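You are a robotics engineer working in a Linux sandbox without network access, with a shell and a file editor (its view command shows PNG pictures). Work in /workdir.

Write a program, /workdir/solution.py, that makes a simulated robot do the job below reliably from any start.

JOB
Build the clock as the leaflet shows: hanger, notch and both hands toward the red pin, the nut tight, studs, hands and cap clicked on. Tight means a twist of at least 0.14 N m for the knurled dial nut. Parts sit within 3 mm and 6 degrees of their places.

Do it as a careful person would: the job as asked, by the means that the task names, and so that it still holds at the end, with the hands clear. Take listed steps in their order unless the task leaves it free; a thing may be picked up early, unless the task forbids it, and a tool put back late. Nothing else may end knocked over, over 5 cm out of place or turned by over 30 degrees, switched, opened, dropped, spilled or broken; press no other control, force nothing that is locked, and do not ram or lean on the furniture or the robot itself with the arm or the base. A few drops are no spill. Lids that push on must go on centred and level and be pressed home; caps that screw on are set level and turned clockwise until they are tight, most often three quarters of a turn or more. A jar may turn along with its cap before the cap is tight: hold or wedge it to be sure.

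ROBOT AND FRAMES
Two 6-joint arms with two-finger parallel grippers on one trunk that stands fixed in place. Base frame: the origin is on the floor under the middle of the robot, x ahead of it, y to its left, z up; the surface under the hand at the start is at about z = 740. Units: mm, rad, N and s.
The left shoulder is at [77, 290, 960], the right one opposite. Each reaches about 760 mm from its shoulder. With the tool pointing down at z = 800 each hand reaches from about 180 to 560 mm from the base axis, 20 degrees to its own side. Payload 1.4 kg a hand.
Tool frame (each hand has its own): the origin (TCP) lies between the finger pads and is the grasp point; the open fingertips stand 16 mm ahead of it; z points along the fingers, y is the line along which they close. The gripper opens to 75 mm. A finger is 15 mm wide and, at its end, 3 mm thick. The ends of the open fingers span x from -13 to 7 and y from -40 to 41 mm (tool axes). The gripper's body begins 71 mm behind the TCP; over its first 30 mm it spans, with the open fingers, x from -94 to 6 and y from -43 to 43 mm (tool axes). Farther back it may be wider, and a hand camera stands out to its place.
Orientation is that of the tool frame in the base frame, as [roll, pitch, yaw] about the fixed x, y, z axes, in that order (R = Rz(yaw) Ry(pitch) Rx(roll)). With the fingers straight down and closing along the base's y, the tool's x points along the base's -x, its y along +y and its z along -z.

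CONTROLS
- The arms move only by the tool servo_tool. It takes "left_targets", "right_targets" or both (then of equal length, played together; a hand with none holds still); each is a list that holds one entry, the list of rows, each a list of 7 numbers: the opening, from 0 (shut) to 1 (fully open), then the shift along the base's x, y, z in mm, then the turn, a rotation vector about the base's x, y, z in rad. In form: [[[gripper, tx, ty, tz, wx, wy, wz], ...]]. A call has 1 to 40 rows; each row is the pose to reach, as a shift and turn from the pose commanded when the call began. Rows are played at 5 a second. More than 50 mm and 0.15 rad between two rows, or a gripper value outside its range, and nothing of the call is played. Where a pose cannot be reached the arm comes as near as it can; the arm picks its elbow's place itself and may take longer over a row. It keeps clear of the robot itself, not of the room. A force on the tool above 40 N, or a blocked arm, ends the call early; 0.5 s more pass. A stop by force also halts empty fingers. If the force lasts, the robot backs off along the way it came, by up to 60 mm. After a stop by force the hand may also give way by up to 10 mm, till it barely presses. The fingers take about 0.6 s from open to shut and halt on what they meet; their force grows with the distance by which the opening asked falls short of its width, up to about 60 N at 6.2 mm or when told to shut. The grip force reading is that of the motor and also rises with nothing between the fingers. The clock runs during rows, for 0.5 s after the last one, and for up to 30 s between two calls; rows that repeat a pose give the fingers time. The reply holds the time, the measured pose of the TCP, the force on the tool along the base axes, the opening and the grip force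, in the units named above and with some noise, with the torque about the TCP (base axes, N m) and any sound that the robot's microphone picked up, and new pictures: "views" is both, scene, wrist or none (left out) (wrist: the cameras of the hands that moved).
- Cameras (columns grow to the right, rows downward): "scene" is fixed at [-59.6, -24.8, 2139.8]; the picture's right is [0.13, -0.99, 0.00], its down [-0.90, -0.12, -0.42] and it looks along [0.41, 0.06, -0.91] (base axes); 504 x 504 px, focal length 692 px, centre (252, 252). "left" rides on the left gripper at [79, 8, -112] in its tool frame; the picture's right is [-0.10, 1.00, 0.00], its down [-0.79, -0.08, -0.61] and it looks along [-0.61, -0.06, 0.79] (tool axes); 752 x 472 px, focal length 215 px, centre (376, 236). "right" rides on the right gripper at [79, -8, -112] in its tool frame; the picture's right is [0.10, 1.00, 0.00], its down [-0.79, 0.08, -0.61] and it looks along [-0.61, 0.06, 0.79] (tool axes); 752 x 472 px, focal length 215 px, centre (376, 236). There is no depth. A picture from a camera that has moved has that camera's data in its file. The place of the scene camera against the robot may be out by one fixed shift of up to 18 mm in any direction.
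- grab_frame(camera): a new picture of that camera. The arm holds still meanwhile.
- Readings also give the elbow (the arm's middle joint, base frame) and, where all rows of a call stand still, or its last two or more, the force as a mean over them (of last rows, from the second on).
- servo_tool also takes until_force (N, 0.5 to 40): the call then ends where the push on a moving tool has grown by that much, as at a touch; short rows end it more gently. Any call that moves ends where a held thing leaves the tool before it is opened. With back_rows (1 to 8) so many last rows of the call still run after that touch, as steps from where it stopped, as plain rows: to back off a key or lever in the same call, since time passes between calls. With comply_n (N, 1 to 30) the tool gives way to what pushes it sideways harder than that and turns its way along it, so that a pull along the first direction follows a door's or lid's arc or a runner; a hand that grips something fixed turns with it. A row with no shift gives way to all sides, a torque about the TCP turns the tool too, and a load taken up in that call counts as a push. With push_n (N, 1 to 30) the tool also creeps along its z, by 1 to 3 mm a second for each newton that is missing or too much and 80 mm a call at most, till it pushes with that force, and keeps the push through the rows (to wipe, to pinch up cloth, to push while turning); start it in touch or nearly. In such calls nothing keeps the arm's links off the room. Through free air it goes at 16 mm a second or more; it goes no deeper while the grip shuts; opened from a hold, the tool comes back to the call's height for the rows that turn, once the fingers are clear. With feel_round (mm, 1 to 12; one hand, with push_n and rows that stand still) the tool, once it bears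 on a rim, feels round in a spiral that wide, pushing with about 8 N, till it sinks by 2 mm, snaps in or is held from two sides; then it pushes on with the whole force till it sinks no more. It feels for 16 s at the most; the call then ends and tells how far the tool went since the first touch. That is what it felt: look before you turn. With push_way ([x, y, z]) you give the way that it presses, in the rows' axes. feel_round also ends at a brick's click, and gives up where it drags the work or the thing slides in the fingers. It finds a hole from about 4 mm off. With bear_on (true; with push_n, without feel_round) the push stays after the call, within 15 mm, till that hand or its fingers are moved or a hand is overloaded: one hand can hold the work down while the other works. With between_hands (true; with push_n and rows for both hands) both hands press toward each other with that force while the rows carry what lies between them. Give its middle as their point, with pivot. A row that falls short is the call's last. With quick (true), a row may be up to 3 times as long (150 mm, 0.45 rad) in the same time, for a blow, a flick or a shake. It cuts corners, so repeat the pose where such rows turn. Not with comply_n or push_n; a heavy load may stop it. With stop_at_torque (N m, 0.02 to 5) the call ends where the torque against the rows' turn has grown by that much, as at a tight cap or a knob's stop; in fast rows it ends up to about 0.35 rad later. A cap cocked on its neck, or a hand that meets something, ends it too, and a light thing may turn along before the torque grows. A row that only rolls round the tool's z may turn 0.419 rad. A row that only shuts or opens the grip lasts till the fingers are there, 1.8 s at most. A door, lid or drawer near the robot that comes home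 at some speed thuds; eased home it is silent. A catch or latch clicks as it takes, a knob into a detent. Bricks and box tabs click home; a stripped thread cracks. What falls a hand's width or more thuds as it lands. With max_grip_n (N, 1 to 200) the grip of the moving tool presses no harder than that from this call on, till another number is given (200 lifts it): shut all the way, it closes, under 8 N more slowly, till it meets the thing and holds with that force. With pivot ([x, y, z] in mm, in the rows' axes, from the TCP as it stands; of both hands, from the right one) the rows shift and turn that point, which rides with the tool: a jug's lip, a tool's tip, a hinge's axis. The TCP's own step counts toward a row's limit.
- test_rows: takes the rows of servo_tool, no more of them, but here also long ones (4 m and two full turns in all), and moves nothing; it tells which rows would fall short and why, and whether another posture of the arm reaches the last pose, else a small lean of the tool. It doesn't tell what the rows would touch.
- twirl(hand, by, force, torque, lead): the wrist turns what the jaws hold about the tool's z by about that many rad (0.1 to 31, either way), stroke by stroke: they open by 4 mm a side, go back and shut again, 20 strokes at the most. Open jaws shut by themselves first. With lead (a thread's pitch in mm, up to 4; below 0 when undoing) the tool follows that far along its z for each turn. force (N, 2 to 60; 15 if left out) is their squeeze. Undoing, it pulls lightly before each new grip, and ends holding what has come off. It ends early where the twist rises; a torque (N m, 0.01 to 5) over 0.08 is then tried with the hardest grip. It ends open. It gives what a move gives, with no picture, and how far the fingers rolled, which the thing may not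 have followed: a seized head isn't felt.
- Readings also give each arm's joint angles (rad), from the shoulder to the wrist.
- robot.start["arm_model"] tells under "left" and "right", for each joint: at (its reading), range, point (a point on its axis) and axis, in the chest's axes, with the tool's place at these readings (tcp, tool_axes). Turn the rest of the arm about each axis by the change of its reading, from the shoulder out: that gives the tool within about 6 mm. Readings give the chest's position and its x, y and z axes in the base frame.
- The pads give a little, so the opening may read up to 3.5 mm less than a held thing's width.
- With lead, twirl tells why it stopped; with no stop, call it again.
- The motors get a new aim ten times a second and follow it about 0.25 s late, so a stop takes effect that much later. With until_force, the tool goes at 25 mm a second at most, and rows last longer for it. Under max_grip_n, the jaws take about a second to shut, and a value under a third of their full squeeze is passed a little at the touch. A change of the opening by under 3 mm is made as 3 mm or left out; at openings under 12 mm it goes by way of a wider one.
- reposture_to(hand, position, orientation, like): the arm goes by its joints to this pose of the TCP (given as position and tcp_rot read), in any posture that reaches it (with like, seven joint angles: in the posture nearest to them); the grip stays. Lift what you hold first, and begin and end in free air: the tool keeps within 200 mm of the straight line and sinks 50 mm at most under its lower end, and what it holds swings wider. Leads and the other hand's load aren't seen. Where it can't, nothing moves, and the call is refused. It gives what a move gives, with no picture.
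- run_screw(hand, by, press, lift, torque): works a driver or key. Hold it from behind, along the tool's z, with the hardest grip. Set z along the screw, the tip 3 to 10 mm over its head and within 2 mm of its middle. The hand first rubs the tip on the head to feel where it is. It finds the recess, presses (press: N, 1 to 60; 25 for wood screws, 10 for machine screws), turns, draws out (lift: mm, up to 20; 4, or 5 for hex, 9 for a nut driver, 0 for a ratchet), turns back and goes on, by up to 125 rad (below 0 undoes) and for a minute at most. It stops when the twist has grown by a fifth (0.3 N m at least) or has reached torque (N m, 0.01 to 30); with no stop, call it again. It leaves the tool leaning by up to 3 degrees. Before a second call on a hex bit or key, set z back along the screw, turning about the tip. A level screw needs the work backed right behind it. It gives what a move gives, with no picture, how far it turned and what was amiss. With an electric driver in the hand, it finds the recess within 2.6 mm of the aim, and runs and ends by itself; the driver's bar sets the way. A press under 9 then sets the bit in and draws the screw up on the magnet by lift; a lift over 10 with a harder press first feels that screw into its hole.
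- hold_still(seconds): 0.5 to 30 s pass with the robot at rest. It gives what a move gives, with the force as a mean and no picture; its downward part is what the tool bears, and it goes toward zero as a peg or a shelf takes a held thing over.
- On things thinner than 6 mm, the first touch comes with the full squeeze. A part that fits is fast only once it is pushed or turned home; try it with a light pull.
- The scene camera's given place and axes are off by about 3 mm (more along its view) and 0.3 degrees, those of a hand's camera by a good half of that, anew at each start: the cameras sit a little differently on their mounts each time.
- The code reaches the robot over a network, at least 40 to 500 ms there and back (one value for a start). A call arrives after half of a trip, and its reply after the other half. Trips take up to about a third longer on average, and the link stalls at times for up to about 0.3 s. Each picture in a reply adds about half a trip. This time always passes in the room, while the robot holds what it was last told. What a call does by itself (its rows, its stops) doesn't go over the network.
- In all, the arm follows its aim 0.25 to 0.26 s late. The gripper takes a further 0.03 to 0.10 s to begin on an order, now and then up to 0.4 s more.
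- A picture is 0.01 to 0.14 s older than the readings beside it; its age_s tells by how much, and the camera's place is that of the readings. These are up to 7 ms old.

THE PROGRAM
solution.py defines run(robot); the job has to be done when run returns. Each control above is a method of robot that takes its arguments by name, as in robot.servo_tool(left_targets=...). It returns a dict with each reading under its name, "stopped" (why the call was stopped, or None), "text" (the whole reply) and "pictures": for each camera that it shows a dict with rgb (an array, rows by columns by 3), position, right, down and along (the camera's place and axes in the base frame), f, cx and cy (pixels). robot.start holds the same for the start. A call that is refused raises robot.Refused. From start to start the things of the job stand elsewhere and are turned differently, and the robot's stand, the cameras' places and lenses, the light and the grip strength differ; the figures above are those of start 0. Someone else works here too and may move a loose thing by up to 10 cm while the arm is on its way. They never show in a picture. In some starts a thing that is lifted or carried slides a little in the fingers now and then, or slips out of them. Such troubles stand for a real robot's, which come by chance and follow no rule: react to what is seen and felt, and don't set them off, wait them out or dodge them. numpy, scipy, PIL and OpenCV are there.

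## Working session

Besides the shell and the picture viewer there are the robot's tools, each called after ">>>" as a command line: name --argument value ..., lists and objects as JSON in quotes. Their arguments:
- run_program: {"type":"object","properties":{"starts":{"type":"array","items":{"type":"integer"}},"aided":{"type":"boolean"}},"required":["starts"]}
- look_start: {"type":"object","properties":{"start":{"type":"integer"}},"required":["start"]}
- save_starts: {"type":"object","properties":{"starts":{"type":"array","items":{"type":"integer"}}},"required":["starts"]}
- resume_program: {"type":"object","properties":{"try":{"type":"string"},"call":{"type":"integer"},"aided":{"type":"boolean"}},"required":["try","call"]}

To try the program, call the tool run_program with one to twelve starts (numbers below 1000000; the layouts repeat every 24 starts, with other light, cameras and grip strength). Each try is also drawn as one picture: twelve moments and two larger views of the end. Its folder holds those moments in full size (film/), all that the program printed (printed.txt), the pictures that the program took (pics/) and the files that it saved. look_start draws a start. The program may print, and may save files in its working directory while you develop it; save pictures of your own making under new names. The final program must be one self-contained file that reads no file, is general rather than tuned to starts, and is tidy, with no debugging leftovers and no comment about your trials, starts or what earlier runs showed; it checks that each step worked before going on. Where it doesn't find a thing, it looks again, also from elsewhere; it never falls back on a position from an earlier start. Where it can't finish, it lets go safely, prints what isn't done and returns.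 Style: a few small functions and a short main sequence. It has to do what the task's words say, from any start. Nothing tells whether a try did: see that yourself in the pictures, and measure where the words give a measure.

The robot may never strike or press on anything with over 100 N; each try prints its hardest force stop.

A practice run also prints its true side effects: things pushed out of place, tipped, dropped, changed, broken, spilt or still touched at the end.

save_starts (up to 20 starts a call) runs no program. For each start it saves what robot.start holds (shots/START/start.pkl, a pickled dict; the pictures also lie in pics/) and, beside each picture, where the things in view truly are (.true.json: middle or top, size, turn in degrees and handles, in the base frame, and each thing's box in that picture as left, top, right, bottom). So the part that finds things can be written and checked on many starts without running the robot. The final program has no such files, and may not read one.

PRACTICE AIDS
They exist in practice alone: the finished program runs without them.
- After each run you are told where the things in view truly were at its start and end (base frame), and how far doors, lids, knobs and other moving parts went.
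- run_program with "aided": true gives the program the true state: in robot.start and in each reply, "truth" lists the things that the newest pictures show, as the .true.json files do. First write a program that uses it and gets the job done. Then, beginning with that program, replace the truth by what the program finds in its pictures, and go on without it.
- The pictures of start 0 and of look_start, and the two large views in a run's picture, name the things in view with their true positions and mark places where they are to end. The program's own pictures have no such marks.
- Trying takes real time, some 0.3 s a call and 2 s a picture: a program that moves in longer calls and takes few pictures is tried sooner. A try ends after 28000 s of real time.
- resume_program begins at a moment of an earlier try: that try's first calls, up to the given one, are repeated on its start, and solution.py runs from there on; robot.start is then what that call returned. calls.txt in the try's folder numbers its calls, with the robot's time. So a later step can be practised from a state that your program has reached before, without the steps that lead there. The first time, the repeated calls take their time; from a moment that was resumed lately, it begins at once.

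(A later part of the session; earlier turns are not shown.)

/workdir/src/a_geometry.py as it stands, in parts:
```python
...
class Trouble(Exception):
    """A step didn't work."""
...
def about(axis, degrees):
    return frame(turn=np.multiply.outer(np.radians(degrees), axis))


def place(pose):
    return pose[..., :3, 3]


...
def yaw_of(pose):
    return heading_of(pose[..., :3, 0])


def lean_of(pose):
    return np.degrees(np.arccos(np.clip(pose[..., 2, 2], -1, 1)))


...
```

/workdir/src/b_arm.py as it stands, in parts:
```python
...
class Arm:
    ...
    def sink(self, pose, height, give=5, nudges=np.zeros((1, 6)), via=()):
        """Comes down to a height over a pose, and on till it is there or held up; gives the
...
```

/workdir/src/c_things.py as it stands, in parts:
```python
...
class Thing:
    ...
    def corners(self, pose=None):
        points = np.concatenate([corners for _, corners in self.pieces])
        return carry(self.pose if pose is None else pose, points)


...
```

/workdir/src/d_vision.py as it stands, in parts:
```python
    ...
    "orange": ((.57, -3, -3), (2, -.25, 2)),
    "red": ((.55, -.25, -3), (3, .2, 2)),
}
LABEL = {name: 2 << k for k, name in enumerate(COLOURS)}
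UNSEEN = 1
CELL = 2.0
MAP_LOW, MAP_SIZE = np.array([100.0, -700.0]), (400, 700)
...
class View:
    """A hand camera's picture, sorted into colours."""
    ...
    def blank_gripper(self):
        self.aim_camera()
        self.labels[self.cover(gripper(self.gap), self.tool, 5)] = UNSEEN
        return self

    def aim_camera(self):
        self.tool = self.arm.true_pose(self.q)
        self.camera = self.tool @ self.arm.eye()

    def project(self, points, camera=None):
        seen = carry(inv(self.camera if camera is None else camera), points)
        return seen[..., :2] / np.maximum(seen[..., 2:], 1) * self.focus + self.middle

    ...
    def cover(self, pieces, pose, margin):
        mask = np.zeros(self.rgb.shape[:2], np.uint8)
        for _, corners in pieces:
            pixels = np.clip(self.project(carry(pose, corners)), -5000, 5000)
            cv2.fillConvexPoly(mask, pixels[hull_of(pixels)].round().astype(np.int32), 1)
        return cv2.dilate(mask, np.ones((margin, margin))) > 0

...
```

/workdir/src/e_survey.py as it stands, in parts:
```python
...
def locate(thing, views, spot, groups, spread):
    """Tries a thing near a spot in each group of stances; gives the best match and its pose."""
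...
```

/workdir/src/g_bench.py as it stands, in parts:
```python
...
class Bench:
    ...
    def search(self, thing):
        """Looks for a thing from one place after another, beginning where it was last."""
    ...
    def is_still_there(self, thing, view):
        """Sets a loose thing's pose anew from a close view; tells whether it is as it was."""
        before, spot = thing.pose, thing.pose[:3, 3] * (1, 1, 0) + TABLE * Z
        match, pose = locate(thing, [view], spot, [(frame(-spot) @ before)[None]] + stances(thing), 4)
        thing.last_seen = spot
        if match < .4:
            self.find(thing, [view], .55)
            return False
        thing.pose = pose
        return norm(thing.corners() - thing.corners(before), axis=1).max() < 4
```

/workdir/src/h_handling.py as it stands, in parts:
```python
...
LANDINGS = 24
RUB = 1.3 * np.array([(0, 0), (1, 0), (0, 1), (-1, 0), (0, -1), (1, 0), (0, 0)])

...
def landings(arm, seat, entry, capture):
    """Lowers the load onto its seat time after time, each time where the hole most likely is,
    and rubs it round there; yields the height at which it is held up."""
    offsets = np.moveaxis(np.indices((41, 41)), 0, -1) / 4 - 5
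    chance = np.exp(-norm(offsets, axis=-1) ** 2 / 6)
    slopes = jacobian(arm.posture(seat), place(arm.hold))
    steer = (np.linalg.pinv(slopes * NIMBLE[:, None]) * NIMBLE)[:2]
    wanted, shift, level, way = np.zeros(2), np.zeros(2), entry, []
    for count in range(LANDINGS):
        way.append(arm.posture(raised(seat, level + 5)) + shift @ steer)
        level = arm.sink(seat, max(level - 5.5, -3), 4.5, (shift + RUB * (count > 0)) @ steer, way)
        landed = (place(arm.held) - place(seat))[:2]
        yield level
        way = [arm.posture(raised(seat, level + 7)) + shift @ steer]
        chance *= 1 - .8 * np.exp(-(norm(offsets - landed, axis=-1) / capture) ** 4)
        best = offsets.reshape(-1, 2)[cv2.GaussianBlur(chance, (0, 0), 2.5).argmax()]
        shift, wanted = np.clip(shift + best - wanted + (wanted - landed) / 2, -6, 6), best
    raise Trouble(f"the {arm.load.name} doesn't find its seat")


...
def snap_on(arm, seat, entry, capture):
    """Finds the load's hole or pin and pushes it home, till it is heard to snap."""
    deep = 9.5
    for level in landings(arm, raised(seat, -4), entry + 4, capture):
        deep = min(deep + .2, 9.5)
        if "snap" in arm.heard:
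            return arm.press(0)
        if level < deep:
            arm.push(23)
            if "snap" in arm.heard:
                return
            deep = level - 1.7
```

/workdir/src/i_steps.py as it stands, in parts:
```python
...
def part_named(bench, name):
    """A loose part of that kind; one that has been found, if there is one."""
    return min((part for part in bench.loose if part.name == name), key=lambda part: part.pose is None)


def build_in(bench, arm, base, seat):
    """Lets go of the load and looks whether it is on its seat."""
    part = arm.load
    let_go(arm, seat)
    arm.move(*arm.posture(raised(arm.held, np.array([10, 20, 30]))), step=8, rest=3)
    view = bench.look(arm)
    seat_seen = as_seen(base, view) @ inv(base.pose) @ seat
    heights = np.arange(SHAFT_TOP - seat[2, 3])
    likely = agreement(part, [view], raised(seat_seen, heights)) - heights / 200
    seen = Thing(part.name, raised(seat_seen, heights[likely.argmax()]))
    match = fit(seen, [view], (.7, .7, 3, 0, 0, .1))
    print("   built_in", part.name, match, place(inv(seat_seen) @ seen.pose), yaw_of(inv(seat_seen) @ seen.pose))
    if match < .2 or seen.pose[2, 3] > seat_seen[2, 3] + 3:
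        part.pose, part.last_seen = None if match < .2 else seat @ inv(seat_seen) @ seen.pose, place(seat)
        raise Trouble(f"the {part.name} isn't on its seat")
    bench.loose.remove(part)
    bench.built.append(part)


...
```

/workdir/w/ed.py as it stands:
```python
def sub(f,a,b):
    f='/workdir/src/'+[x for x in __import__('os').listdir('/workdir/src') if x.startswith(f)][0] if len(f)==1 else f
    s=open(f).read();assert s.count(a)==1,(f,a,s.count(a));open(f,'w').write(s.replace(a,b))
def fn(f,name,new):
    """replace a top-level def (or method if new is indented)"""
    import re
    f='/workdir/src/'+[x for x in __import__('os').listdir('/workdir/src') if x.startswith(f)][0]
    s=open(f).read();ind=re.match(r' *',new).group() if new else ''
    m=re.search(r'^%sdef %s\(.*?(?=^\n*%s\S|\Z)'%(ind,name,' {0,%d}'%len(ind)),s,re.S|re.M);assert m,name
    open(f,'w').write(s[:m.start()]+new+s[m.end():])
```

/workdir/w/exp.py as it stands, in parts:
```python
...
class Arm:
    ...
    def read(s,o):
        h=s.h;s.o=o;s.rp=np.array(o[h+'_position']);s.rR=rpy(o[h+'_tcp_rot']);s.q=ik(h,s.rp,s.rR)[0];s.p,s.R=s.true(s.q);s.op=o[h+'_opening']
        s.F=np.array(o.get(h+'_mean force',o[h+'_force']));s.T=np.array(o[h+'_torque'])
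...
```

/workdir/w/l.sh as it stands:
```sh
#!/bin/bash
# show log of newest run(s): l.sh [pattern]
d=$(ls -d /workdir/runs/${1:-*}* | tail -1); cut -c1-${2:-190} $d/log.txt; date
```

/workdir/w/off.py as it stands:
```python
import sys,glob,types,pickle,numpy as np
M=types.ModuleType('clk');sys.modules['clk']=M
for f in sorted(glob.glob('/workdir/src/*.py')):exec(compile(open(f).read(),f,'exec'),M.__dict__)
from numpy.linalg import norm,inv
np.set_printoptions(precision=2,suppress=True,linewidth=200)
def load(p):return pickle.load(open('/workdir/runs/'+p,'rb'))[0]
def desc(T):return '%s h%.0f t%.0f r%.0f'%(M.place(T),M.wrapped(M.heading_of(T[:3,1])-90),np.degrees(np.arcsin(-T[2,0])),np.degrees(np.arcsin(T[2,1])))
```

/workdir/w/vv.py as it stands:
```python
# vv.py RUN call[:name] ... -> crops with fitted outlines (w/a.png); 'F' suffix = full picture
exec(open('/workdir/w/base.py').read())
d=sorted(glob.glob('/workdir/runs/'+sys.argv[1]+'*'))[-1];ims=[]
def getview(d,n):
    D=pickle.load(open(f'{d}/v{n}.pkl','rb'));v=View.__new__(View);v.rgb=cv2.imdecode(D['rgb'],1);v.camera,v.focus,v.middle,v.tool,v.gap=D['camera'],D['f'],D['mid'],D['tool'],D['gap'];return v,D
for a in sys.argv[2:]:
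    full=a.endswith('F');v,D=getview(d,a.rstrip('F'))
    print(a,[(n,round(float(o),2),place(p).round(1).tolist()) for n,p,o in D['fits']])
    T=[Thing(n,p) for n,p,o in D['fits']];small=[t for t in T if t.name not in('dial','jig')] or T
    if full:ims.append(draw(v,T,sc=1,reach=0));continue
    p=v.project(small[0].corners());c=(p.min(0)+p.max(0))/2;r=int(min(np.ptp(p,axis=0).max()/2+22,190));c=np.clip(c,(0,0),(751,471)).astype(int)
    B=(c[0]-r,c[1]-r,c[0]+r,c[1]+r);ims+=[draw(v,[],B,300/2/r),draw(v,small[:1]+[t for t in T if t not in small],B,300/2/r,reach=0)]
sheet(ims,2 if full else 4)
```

View /workdir/w/a.png

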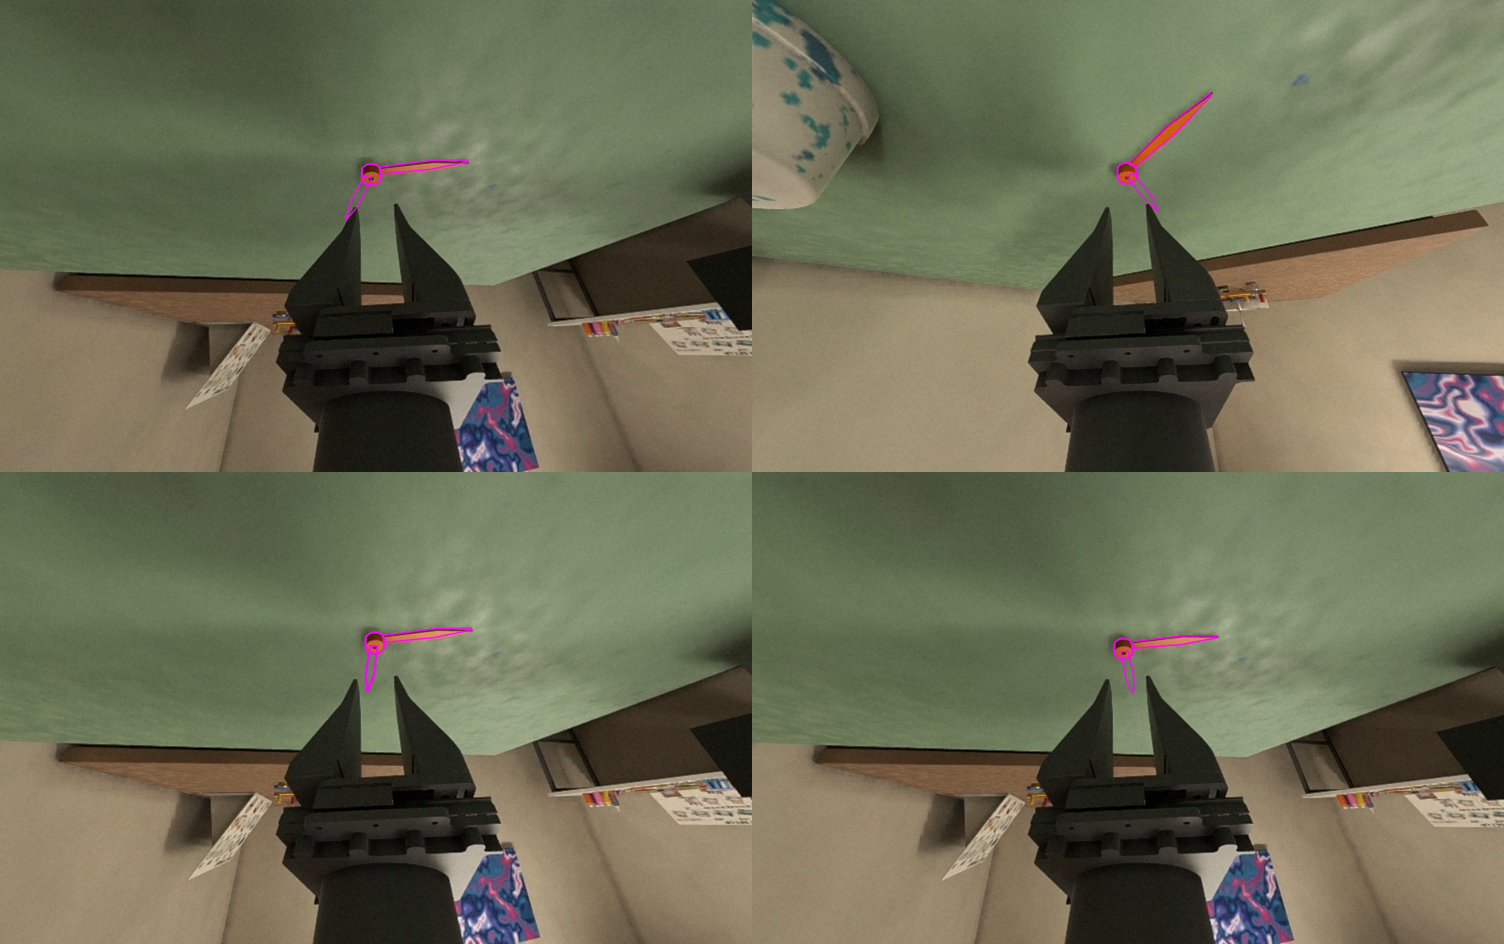

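```bash
cd /workdir; cat w/base.py | head -40; cat > /tmp/t.py <<'E'
exec(open('/workdir/w/off.py').read())
import cv2
b=load('058_start0/ck13.pkl');tone0=b.arms[0].table_tone;print(tone0)
for n,pts in((453,[(400,168),(420,166),(435,164),(450,162),(371,181),(371,170),(440,175),(480,170)]),(456,[(420,136),(400,152)]),(459,[(420,162),(440,161)])):
    D=pickle.load(open(f'/workdir/runs/058_start0/v{n}.pkl','rb'));rgb=cv2.imdecode(D['rgb'],1)
    light=np.log(cv2.GaussianBlur(rgb.astype(np.float32),(0,0),.7)+4);r,g,bl=np.moveaxis(light,2,0);t=np.dstack([r-g,bl-g,light.mean(2)])-tone0
    for x,y in pts:print(n,x,y,rgb[y,x],t[y,x])
E
python3 /tmp/t.py
```

```text
import os;os.environ['OPENBLAS_NUM_THREADS']='1';os.environ['OMP_NUM_THREADS']='1'
import sys,pickle,json,glob,time
for f in sorted(glob.glob('/workdir/src/*.py')):exec(compile(open(f).read(),f,'exec'))
np.set_printoptions(precision=2,suppress=True,linewidth=200)
SURVEYS={int(p.split('start')[1].split('/')[0]):p for p in sorted(glob.glob('/workdir/runs/04[23]_*/survey.pkl'))}
def raw(s):
    st,L=pickle.load(open(SURVEYS[s],'rb'))
    for l in L:l['rgb']=cv2.imdecode(l['pic']['rgb'],1)
    T={(t['name'],tuple(t['centre'])):t for o in [st]+L for t in o['truth']}
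    return st,L,list(T.values())
def load(s):
    st,L,T=raw(s)
    class Rb:start=st
    A={h:Arm(Rb,h) for h in('left','right')};W=[]
    for h,a in A.items():
        View(a,{**st['pictures'][h],'rgb':cv2.imread(SURVEYS[s].replace('survey.pkl',f'pics/000_{h}.png'))[...,::-1].copy()})
    for l in L:
        a=A[l['h']];a.q,a.slack,a.opening=l['q'],l['slack'],l['op'];W.append(View(a,{**l['pic'],'rgb':l['rgb']}))
    return list(A.values()),W,T
PAL=np.full((1024,3),(90,60,90),'u1')
for k_,c_ in dict(table=(60,140,60),teal=(0,160,200),wood=(160,110,60),grey=(170,170,170),white=(255,255,255),black=(0,0,0),brass=(220,200,0),orange=(255,120,0),red=(255,0,0)).items():PAL[np.arange(1024)&LABEL[k_]>0]=c_
PAL[LABEL['grey']|LABEL['black']]=70;PAL[1]=(200,0,200)
def draw(v,things,box_=None,sc=3,lab=False,reach=2):
    im=PAL[v.labels] if lab else v.rgb
    x0,y0,x1,y1=box_ or (0,0,752,472);im=cv2.copyMakeBorder(im,200,200,200,200,0)[y0+200:y1+200,x0+200:x1+200]
    im=cv2.resize(im,None,fx=sc,fy=sc,interpolation=cv2.INTER_NEAREST if lab else cv2.INTER_CUBIC)
    P=lambda p:tuple((((p-(x0,y0)+.5)*sc-.5)*8).clip(-1e5,1e5).astype(int).tolist())
    for t in things:
        for _,c in t.pieces:
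            px=v.project(carry(t.pose,c));cv2.polylines(im,[np.array([P(p) for p in px[hull_of(px)]])],True,(255,0,255),1,cv2.LINE_AA,3)
        if reach:
          for p in edges(v,t,reach)[2]:
            if not np.isnan(p[0]):cv2.circle(im,P(p),12,(255,255,0),-1,cv2.LINE_AA,3)
    return im
def sheet(ims,cols,name='w/a.png'):
    h=max(i.shape[0] for i in ims);w=max(i.shape[1] for i in ims);M=np.zeros((h*-(-len(ims)//cols),w*cols,3),'u1')
    for k,i in enumerate(ims):M[k//cols*h:,k%cols*w:][:i.shape[0],:i.shape[1]]=i
    cv2.imwrite('/workdir/'+name,M[...,::-1])
def crop(v,t,n=160,**k):
    p=v.project(t.corners());c=(p.min(0)+p.max(0))/2;r=int(min(np.ptp(p,axis=0).max()/2+6,150));c=np.clip(c,(0,0),(751,471)).astype(int)
[-0.12 -0.28  4.75]
453 400 168 [184 108  72] [ 0.63 -0.1   0.03]
453 420 166 [195 121  87] [ 0.58 -0.04  0.13]
453 435 164 [201 133  98] [ 0.52 -0.01  0.18]
453 450 162 [86 49 21] [ 0.51 -0.2  -0.47]
453 371 181 [159  82  49] [ 0.78 -0.25 -0.29]
453 371 170 [81 30  0] [ 0.96 -1.4  -1.36]
453 440 175 [128 137 111] [0.05 0.07 0.1 ]
453 480 170 [130 139 112] [0.05 0.07 0.13]
456 420 136 [181 120  70] [ 0.53 -0.26  0.  ]
456 400 152 [179  99  44] [ 0.66 -0.45 -0.14]
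459 420 162 [221 141 104] [ 0.55 -0.02  0.27]
459 440 161 [222 142 101] [ 0.55 -0.04  0.29]
```

```bash
cd /workdir; python3 w/vv.py 058 432 450 338 362 386 408 350 375
```

```text
432 [('hour hand', 0.0, [509.7, 54.4, 842.8]), ('dial', 0.46, [510.2, 56.3, 789.0])]
450 [('dial', 0.46, [510.3, 56.2, 789.5]), ('hour hand', 0.86, [510.6, 56.2, 807.8])]
338 [('stud', 0.42, [576.7, 53.5, 804.6]), ('dial', 0.58, [509.3, 55.0, 788.9])]
362 [('stud', 0.64, [507.8, 120.4, 804.9]), ('dial', 0.6, [509.7, 55.4, 789.2])]
386 [('stud', 0.68, [440.5, 51.3, 806.0]), ('dial', 0.53, [509.8, 54.5, 789.5])]
408 [('stud', 0.61, [510.2, -12.3, 805.7]), ('dial', 0.51, [509.8, 54.4, 789.1])]
350 [('dial', 0.45, [509.4, 55.1, 789.3]), ('stud', 0.54, [575.3, 55.0, 790.7])]
375 [('dial', 0.59, [510.0, 55.8, 789.6]), ('stud', 0.4, [508.0, 123.1, 791.1])]
```

View /workdir/w/a.png

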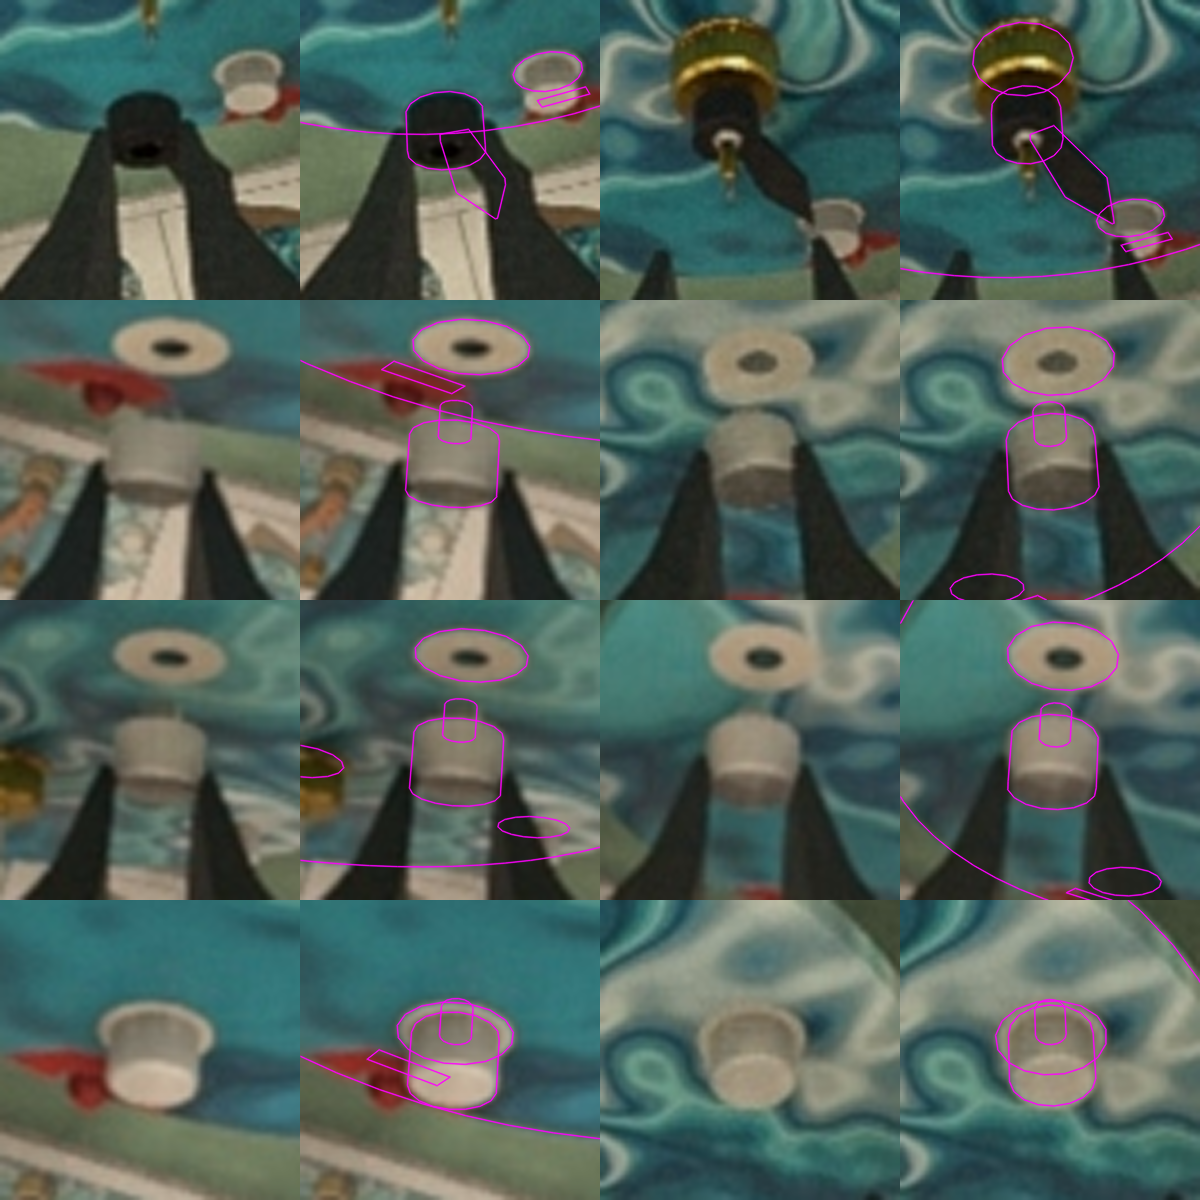

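```bash
cd /workdir; cat > /tmp/e1.py <<'E'
exec(open('/workdir/w/ed.py').read())
sub('d','''    "red": ((.55''','''    "shiny orange": ((.48, -.25, -.35), (.85, .02, 2)),
    "red": ((.55''')
sub('d','''UNSEEN = 1
''','''LABEL["orange"] |= LABEL["shiny orange"]
UNSEEN = 1
''')
sub('d','''    def aim_camera(self):''','''    def allow_for_glare(self, thing):
        """Takes whatever isn't table, where a thing should be, to have that thing's colours."""
        odd = self.labels & (UNSEEN | LABEL["table"]) == 0
        for piece in thing.pieces:
            self.labels[odd & self.cover([piece], thing.pose, 11)] |= LABEL.get(piece[0], 0)

    def aim_camera(self):''')
sub('g','''        match, pose = locate(thing, [view], spot,''','''        view.allow_for_glare(thing)
        match, pose = locate(thing, [view], spot,''')
sub('h','RUB = 1.3 * np.array([(0, 0), (1, 0), (0, 1), (-1, 0), (0, -1), (1, 0), (0, 0)])','RUB = 2.2 * np.array([(0, 0), (1, 0), (-1, 0), (0, 1), (0, -1), (0, 0)])')
sub('h','    deep = 9.5\n','    deep = 6.4\n')
sub('h','''        level = arm.sink(seat, max(level - 5.5, -3), 4.5, (shift + RUB * (count > 0)) @ steer, way)
''','''        rub = RUB @ about(Z, 50 * count)[:2, :2] if count else RUB[:1]
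        level = arm.sink(seat, max(level - 5.5, -3), 4.5, (shift + rub) @ steer, way)
''')
sub('i','''    if match < .2 or seen.pose[2, 3] > seat_seen[2, 3] + 3:
        part.pose, part.last_seen = None if match < .2 else seat @ inv(seat_seen) @ seen.pose, place(seat)
        raise Trouble(f"the {part.name} isn't on its seat")
''','''    if match < .2:
        part.pose, part.last_seen = None, place(seat)
        with suppress(Trouble):
            bench.search(part)
        if part.pose is not None:
            raise Trouble(f"the {part.name} has fallen off")
        part.pose = seat
    elif match > .35 and seen.pose[2, 3] > seat_seen[2, 3] + 3.5:
        part.pose = seat @ inv(seat_seen) @ seen.pose
        raise Trouble(f"the {part.name} isn't down on its seat")
''')
E
python3 /tmp/e1.py; cat > /tmp/t.py <<'E'
exec(open('/workdir/w/off.py').read())
import cv2
b=load('058_start0/ck13.pkl');a=b.arms[0]
def view(run,n,b):
    D=pickle.load(open(f'/workdir/runs/{run}/v{n}.pkl','rb'));a=b.arms[D['arm']!='left'];a.q,a.slack,a.opening=D['q'],0,D['gap']
    return M.View(a,dict(rgb=cv2.imdecode(D['rgb'],1),f=D['f'],cx=D['mid'][0]+.5,cy=D['mid'][1]+.5)).blank_gripper()
t=M.part_named(b,'minute hand');p=t.pose
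for n in(453,456,459,464,469,480,492):
    t.pose=p;v=view('058_start0',n,b);print(n,M.fit(M.Thing(t.name,p),[v],M.FLAT),b.is_still_there(t,v),M.place(t.pose),M.yaw_of(t.pose),M.fit(t,[v],M.FLAT))
E
python3 /tmp/t.py; sed -n '/^def view/,/return/p' /tmp/t.py >> w/off.py; sed -i '1s/$/,cv2/' w/off.py; cat > w/cfg.py <<'E'
until=99;resume='058_start0/ck13.pkl';tries=1;landings=14
E
```

```text
Traceback (most recent call last):
  File "/tmp/t.py", line 9, in <module>
    t.pose=p;v=view('058_start0',n,b);print(n,M.fit(M.Thing(t.name,p),[v],M.FLAT),b.is_still_there(t,v),M.place(t.pose),M.yaw_of(t.pose),M.fit(t,[v],M.FLAT))
                                                                                                        ~~~~~~~^^^^^^^^
  File "/workdir/src/a_geometry.py", line 44, in place
    return pose[..., :3, 3]
           ~~~~^^^^^^^^^^^^
TypeError: 'NoneType' object is not subscriptable
```

```bash
cd /workdir; cat > /tmp/t.py <<'E'
exec(open('/workdir/w/off.py').read())
b=load('058_start0/ck13.pkl');a=b.arms[0]
t=M.part_named(b,'minute hand');p=t.pose
print(M.place(p),M.yaw_of(p),M.LABEL)
for n in(453,456,459,464,469,480,492):
    t.pose=p;v=view('058_start0',n,b);print(n,M.place(v.camera),M.fit(M.Thing(t.name,p),[v],M.FLAT),b.is_still_there(t,v))
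    if t.pose is not None:print(M.place(t.pose),M.yaw_of(t.pose),M.fit(t,[v],M.FLAT))
    print(v.labels[160:172,430],v.project(t.corners(p))[::12])
E
python3 /tmp/t.py
```

```text
[471.46 442.23 740.  ] -159.6538931495884 {'table': 2, 'teal': 4, 'wood': 8, 'white': 16, 'grey': 32, 'black': 64, 'brass': 128, 'orange': 768, 'shiny orange': 512, 'red': 1024}
453 [506.06 326.11 858.65] 0.7107719734152831 False
[ 816  832 1792  768  768 1792 1792 1792  768  768  768  768] [[380.99 169.34]
 [372.75 176.61]
 [362.96 179.17]
 [431.53 160.77]]
456 [408.1  330.84 848.91] 0.8826434968268718 False
[2 2 2 2 2 2 2 2 2 2 2 2] [[380.08 161.18]
 [381.4  170.05]
 [369.18 180.19]
 [414.86 122.03]]
459 [508.62 327.18 860.6 ] 0.7269880906405314 False
[ 768  768 1792 1792 1792  768  768  768  816  816    2    2] [[385.14 166.01]
 [376.81 173.4 ]
 [367.26 175.87]
 [435.69 157.09]]
464 [508.26 325.66 860.46] 0.7137208651497096 False
[ 768  776  776  768  768 1792 1792 1792  768  768  768  816] [[384.2  167.68]
 [375.95 174.94]
 [366.41 177.45]
 [434.35 159.01]]
469 [506.88 325.08 859.43] 0.7356098260720959 False
[   2    2    2  768  832  776  768  768 1792 1792 1792  768] [[382.03 170.03]
 [373.79 177.16]
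 [364.11 179.65]
 [432.16 161.87]]
480 [506.19 322.68 860.55] 0.743916925362219 False
[   2    2  816  832  776  768  768 1792 1792 1792  768  768] [[381.38 171.03]
 [373.39 178.12]
 [363.79 180.74]
 [430.73 162.41]]
492 [505.64 325.57 857.76] 0.7025682696021744 False
[ 768  776  776  768  768 1792 1792 1792  768  768  768  768] [[381.78 169.73]
 [373.63 177.08]
 [363.82 179.84]
 [432.42 160.45]]
```

```bash
cd /workdir; python3 - <<'E'
exec(open('/workdir/w/ed.py').read())
sub('d','''to have that thing's colours."""''','''to be either that or the table."""''')
sub('d','|= LABEL.get(piece[0], 0)','|= LABEL.get(piece[0], 0) | LABEL["table"]')
E
sed -i '/v.labels/d' /tmp/t.py; python3 /tmp/t.py; cat > /tmp/t2.py <<'E'
exec(open('/workdir/w/off.py').read())
for ck,n in((8,328),(9,355),(10,380),(11,402),(12,425)):
    b=load(f'058_start0/ck{ck}.pkl');v=view('058_start0',n,b)
    D=pickle.load(open(f'/workdir/runs/058_start0/v{n}.pkl','rb'));t=min([t for t in b.loose],key=lambda t:norm(M.place(t.pose)-M.place(D['fits'][0][1])))
    print(n,[round(f[2],2) for f in D['fits']],M.place(t.pose),b.is_still_there(t,v),M.place(t.pose),M.lean_of(t.pose),M.fit(t,[v],M.FLAT))
E
python3 /tmp/t2.py
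```

```text
[471.46 442.23 740.  ] -159.6538931495884 {'table': 2, 'teal': 4, 'wood': 8, 'white': 16, 'grey': 32, 'black': 64, 'brass': 128, 'orange': 768, 'shiny orange': 512, 'red': 1024}
453 [506.06 326.11 858.65] 0.7107719734152831 True
[472.34 442.85 740.  ] -160.98705970662843 0.7821019013187248
456 [408.1  330.84 848.91] 0.8826434968268718 True
[472.82 444.19 740.  ] -159.69366114750076 0.910182297988167
459 [508.62 327.18 860.6 ] 0.7269880906405314 True
[472.76 442.66 740.  ] -160.93254337190254 0.8178126710195771
464 [508.26 325.66 860.46] 0.7137208651497096 True
[472.13 444.26 740.  ] -160.8770557884045 0.8138446386571969
469 [506.88 325.08 859.43] 0.7356098260720959 False
[471.7  445.22 740.  ] -160.69935829547123 0.7964112553903234
480 [506.19 322.68 860.55] 0.743916925362219 True
[472.51 443.49 740.  ] -160.83968240223732 0.836853581896929
492 [505.64 325.57 857.76] 0.7025682696021744 True
[472.56 442.76 740.  ] -160.93865764270467 0.7730814195168743
328 [np.float64(0.78), np.float64(0.81), np.float64(0.47), np.float64(0.48), np.float64(0.7), np.float64(0.64)] [ 475.28 -318.4   740.  ] False [ 480.28 -318.12  740.  ] 1.2074182697257333e-06 0.8000998802886379
355 [np.float64(0.94), np.float64(0.93), np.float64(0.56), np.float64(0.72), np.float64(0.48), np.float64(0.61)] [402.14 -59.4  740.  ] True [402.69 -59.96 740.  ] 0.0 0.9394533808987756
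380 [np.float64(0.89), np.float64(0.9), np.float64(0.12), np.float64(0.62), np.float64(0.74), np.float64(0.67)] [ 662.6  -115.87  740.  ] True [ 660.68 -115.46  740.  ] 8.537736462515939e-07 0.9087191696869917
402 [np.float64(0.86), np.float64(0.87), np.float64(0.53), np.float64(0.68), np.float64(0.81), np.float64(0.59)] [ 376.52 -156.15  740.  ] False [ 380.2  -154.55  740.  ] 8.537736462515939e-07 0.8587847028298896
425 [np.float64(0.94), np.float64(0.94)] [467.55 336.65 740.  ] True [469.67 335.15 740.  ] 0.0 0.9405830785259339
```

>>> resume_program --try "058_start0" --call 450 --aided true

```text
start 0: the program ran to its end; ended at 1471 s after 46 calls; force stops 0; side effects: none; picture: runs/059_start0/film.png
truly, at the start (base frame, mm): clock movement middle [321.0, 99.0, 769.0], turned 75.0 degrees; poured dial middle [575.0, 285.0, 795.0], turned -125.0 degrees; rubber washer middle [388.0, -110.0, 741.0], turned 148.0 degrees; brass washer middle [513.0, -109.0, 741.0], turned 163.0 degrees; knurled dial nut middle [369.0, -5.0, 744.0], turned 168.0 degrees; hour stud middle [484.0, -323.0, 747.0], turned 104.0 degrees; hour stud middle [671.0, -122.0, 747.0], turned 149.0 degrees; hour stud middle [386.0, -160.0, 747.0], turned 162.0 degrees; hour stud middle [412.0, -64.0, 747.0], turned 130.0 degrees; short hour hand middle [497.0, 338.0, 744.0], turned -66.0 degrees; long minute hand middle [454.0, 424.0, 744.0], turned 110.0 degrees; centre cap middle [397.0, 73.0, 745.0], turned -75.0 degrees
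truly, at the end (base frame, mm): poured dial middle [520.0, 49.0, 792.0], turned -90.0 degrees; brass washer middle [520.0, 50.0, 796.0], turned -142.0 degrees; knurled dial nut middle [520.0, 50.0, 801.0], turned 177.0 degrees; hour stud middle [586.0, 50.0, 797.0], turned 129.0 degrees; hour stud middle [454.0, 49.0, 797.0], turned 165.0 degrees; hour stud middle [521.0, -17.0, 797.0], turned 171.0 degrees; hour stud middle [520.0, 115.0, 797.0], turned 148.0 degrees; short hour hand middle [540.0, 50.0, 812.0], turned -88.0 degrees; long minute hand middle [553.0, 50.0, 820.0], turned -90.0 degrees; centre cap middle [520.0, 50.0, 830.0], turned -65.0 degrees
END at step 15 of 15 calls 496 time 1470.5 real 142
```

```bash
cd /workdir; w/l.sh
```

```text
===== 13 the minute hand call 450 time 0 real 0
451 pick left minute hand [471.5 442.2 740. ] lean 0 [472.5 439.5 760.8] h110 t25 r0
453   still True [472.5 442.6 740. ] yaw -161.03 TRUE [454.0, 424.0, 744.0] yaw 110.0 tilt 0
457     sink l [ 1.6 -3.   0.2] F [-0.6, 0.1, 0.3]
458   picked, opening 12.60 tool off [ 1.1 -3.4 -0.5]
458 line_up left [510.   61.  834.5] h-90 t25 r-0 spare 36
461   hold change [-0.   0.1  0.7] 1.6 deg seat change [1.  0.5 3.2] held [507.2  54.7 837.2] TRUE [550.0, 50.0, 839.0] yaw -89.0 tilt 1
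464     sink l [-1.2 -0.8 10.6] F [2.3, -1.0, 5.8]
465     sink l [-0.2 -1.1 11.1] F [-1.7, 1.0, 3.3]
466     sink l [ 2.7  0.5 15.3] F [5.5, -2.6, 2.2]
467     sink l [ 1.1  1.1 15.4] F [2.4, -0.5, 2.2]
468     sink l [ 0.3  1.5 15.5] F [-1.8, 0.8, 1.5]
470     sink l [-0.3  1.1 11. ] F [1.3, -0.3, 2.8]
473     sink l [-0.3  0.2  4.2] F [-0.1, 0.5, 3.7]
   !! 474 None snap 
474     push l 23 moved [ 0.1 -0.   0.5] snap
##    built_in minute hand 0.72 [-0.1  1.6  1. ] -0.81
477   built [509.9  54.5 814.1] TRUE [553.0, 50.0, 820.0] yaw -90.0 tilt 0
===== 14 the cap call 477 time 1419.80 real 106
478 pick left cap [385.8  78.2 740. ] lean 0 [382.3  80.3 760.8] h-30 t30 r0
480   still True [387.7  76.7 740. ] yaw 10.09 TRUE [397.0, 73.0, 745.0] yaw -75.0 tilt 0
483     sink l [-0.9  3.1 -0.4] F [-1.4, 0.5, 1.3]
484   picked, opening 11.70 tool off [-0.4  2.5 -0.8]
484 line_up left [504.6  56.5 842.6] h-20 t30 r-0 spare 92
487   hold change [ 0.9 -0.1  0.3] -0.0 deg seat change [-0.2  0.7  1.6] held [509.3  55.3 840.3] TRUE [520.0, 49.0, 846.0] yaw -65.0 tilt 0
490     sink l [0.8 0.1 4.2] F [1.2, 0.3, 4.4]
   !! 491 None snap 
491     push l 23 moved [-0.7  0.3  0.2] snap
##    built_in cap 0.76 [ 0.2  0.2 -0.3] 0.00
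494   built [509.9  54.5 822.6] TRUE [520.0, 50.0, 830.0] yaw -65.0 tilt 0
## END at step 15 of 15 calls 496 time 1470.50 real 142
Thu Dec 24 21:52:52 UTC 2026
```

View /workdir/runs/059_start0/film.png

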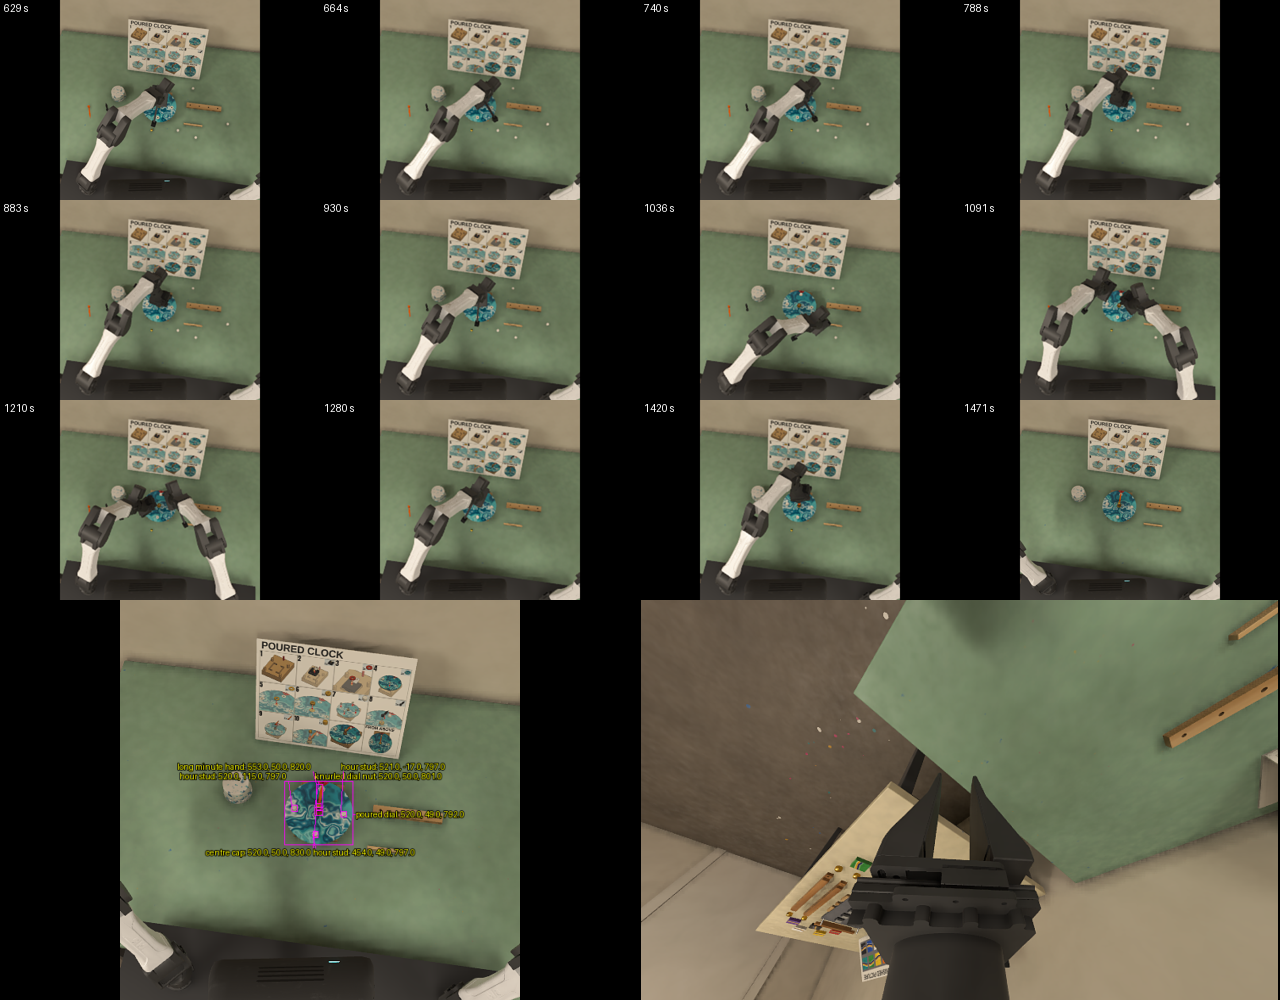

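```bash
cd /workdir
cat w/p8.py; sed -n 1,60p w/p1.py
```

```text
exec(open('/workdir/w/p1.py').read().split("if __name__")[0])
done=set()
for i in range(24):
    A,J,D,cup,P,fx=layout(i);key=tuple(place(D.pose)[:2].round(-1).tolist())
    if key in done:continue
    done.add(key)
    b=Bench.__new__(Bench);b.arms=A;b.jig,b.dial,b.cup=J,D,cup;b.rack=b.rail=Thing('rack');b.loose=[];b.built=[Thing('movement',raised(J.pose,30))];b.leaflet=CELLS[...,0]>J.pose[0,3]+208
    seat=raised(J.pose,58);a,g,h=dial_grasp(b,seat);T=D.pose@g;seat=seat@about(np.cross(Z,h[2,:3]),2.5)
    print(i,key,a.name,'head %.0f'%heading_of(T[:3,2]),'up',T[2,1].round(1),'pitch',np.degrees(np.arcsin(-T[2,2])).round(),'spare',a.solve(T)[1].round(),a.solve(T@frame(-32*Z))[1].round(),a.solve(raised(T,120))[1].round(),a.solve(seat@inv(h))[1].round(),a.solve(raised(seat,75)@inv(h))[1].round(),a.solve(seat@inv(h)@frame(-32*Z))[1].round(),a.solve(seat@inv(h))[0])
    pass
    D.pose=raised(J.pose,49);b.built.append(Thing('nut',raised(D.pose,7.5)))
    a,T=nut_strokes(b);print('   nut',a.name,len(T),heading_of(T[[0,-1],:3,2]),np.degrees(np.arcsin(-T[0,2,0])))
    f=lambda T:'%d/%d'%(wrapped(heading_of(T[:3,1])-90),np.degrees(np.arcsin(-T[2,0])))
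    for hole in STUD_HOLES:
        t0=time.time();helps={a:holdings(b,b.other(a),hole) for a in A};txt=''
        st=Thing('stud',frame((330,0,740)));tops=b.tops(b.things());G=D.pose@frame(hole+Z)@TURNS;gr,_=square_grasps(st)
        costs=lambda a,T:crowding(a,T,helps[a][0])+helps[a][1]
        E=efforts(A,st,gr,G[:1],tops,.08,lambda a,T:costs(a,T).min(1,initial=np.inf))[0]
        for a,e in zip(A,E):
            if e.min()==np.inf:txt+=' | none';continue
            T=G[0]@gr[e.argmin()];k=costs(a,T[None])[0].argmin();H=helps[a][0][k]
            txt+=' | %s work %s %.1f n=%d hold %s %s cr %.1f'%(a.name[0],f(T),e.min(),(e<e.min()+3).sum(),(place(H@frame(14*Z))-place(D.pose))[:2].round(),f(H),crowding(a,T[None],H[None])[0,0])
        print('   ',hole[:2].round(),txt,'%.1fs'%(time.time()-t0))
exec(open('/workdir/w/base.py').read())
def layout(i):
    s=pickle.load(open(f'/workdir/shots/{i}/start.pkl','rb'));T={}
    for c in ['scene','left','right']:
        for t in json.load(open(f'/workdir/shots/{i}/pics/000_{c}.true.json'))['things']:T[(t['name'],tuple(t['centre']))]=t
    class Rb:start=s
    A=[Arm(Rb,h) for h in('left','right')];P=[]
    for t in T.values():
        n=[k for k in ['movement','rubber washer','brass washer','stud','hour hand','minute hand','nut','cap','dial'] if k in t['name']][0]
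        p=frame([*t['centre'][:2],max(740,t['foot_top_z'][0])])@about(Z,t['yaw']+90)@frame((-11 if 'move' in n else -19.5 if 'hour h' in n else -32.5 if 'minute' in n else 0,0,0))
        th=Thing(n,p)
        if n=='stud' and t['tilt']:th.pose=p@resting(th,50 if t['tilt']<60 else 90 if t['tilt']<100 else 180)
        P.append(th)
    D=[t for t in P if t.name=='dial'][0];P.remove(D);c=place(D.pose)
    J=Thing('jig',frame((c[0]-55,c[1]-235,740)));cup=Thing('cup',frame((c[0],c[1],740)))
    fx=np.full(MAP_SIZE,TABLE-4,np.float32);fx[CELLS[...,0]>J.pose[0,3]+208]=1200
    fx=np.maximum(fx,relief([Thing('rack',J.pose@frame((45,-240.7,0))),Thing('rail',J.pose@frame((-65.5,-190.5,0)))]))
    return A,J,D,cup,P,fx
SEAT={'movement':30,'rubber washer':50,'brass washer':59,'nut':57,'stud':50,'hour hand':68,'minute hand':76,'cap':84.5}
if __name__=='__main__':
  for i in map(int,sys.argv[1:]) if sys.argv[1:] else range(24):
    A,J,D,cup,P,fx=layout(i);out=[];t0=time.time();D2=Thing('dial',raised(J.pose,49));holes=list(STUD_HOLES)
    for n in SEAT:
      for t in [t for t in P if t.name==n]:
        dial=D if n in('movement','rubber washer') else D2
        tops=np.maximum(fx,relief([TRUNK,J,cup,dial]+[u for u in P if u is not t]));txt='';p0=t.pose[:2,3].astype(int)
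        G=raised(J.pose,SEAT[n])[None]
        if n=='stud':G=np.concatenate([G@frame(h) for h in holes])
        if n[-4:]!='hand' and n!='movement':G=(G[:,None]@TURNS).reshape(-1,4,4)
        for k in range(4):
            m=next_move(A,t,G,tops)
            if not m:
                m=move_aside(A,t,tops,tops);txt+='ROUGH '
            if not m:
                tops2=np.maximum(fx,relief([TRUNK,J,cup,D]+[u for u in P if u is not t and u.pose[2,3]<760]))
                m=move_aside(A,t,tops2,tops);txt+='EARLY '
            if not m:txt+='FAIL';t.pose=G[0];break
            a,g,to,done,c=m
            T0,T1=t.pose@g,to@g;f=lambda T:'%d/%d'%(wrapped(heading_of(T[:3,1])-90),np.degrees(np.arcsin(-T[2,0])))+(' R%d'%np.degrees(np.arcsin(T[2,1])) if abs(T[2,1])>.05 else '')
            txt+=f'{a.name[0]}{c:.0f}:{f(T0)}>{f(T1)} ';t.pose=to
            if done:break
        if n=='stud':holes=[h for h in holes if norm(place(J.pose)[:2]+h[:2]-t.pose[:2,3])>5]
        if n=='brass washer':t.pose=raised(t.pose,-4)
        if 'EARLY' in txt or k or c>6:out.append(n[:3]+str(p0)+' '+txt)
    print(i,'%.0fs'%(time.time()-t0),'| '.join(out))
```

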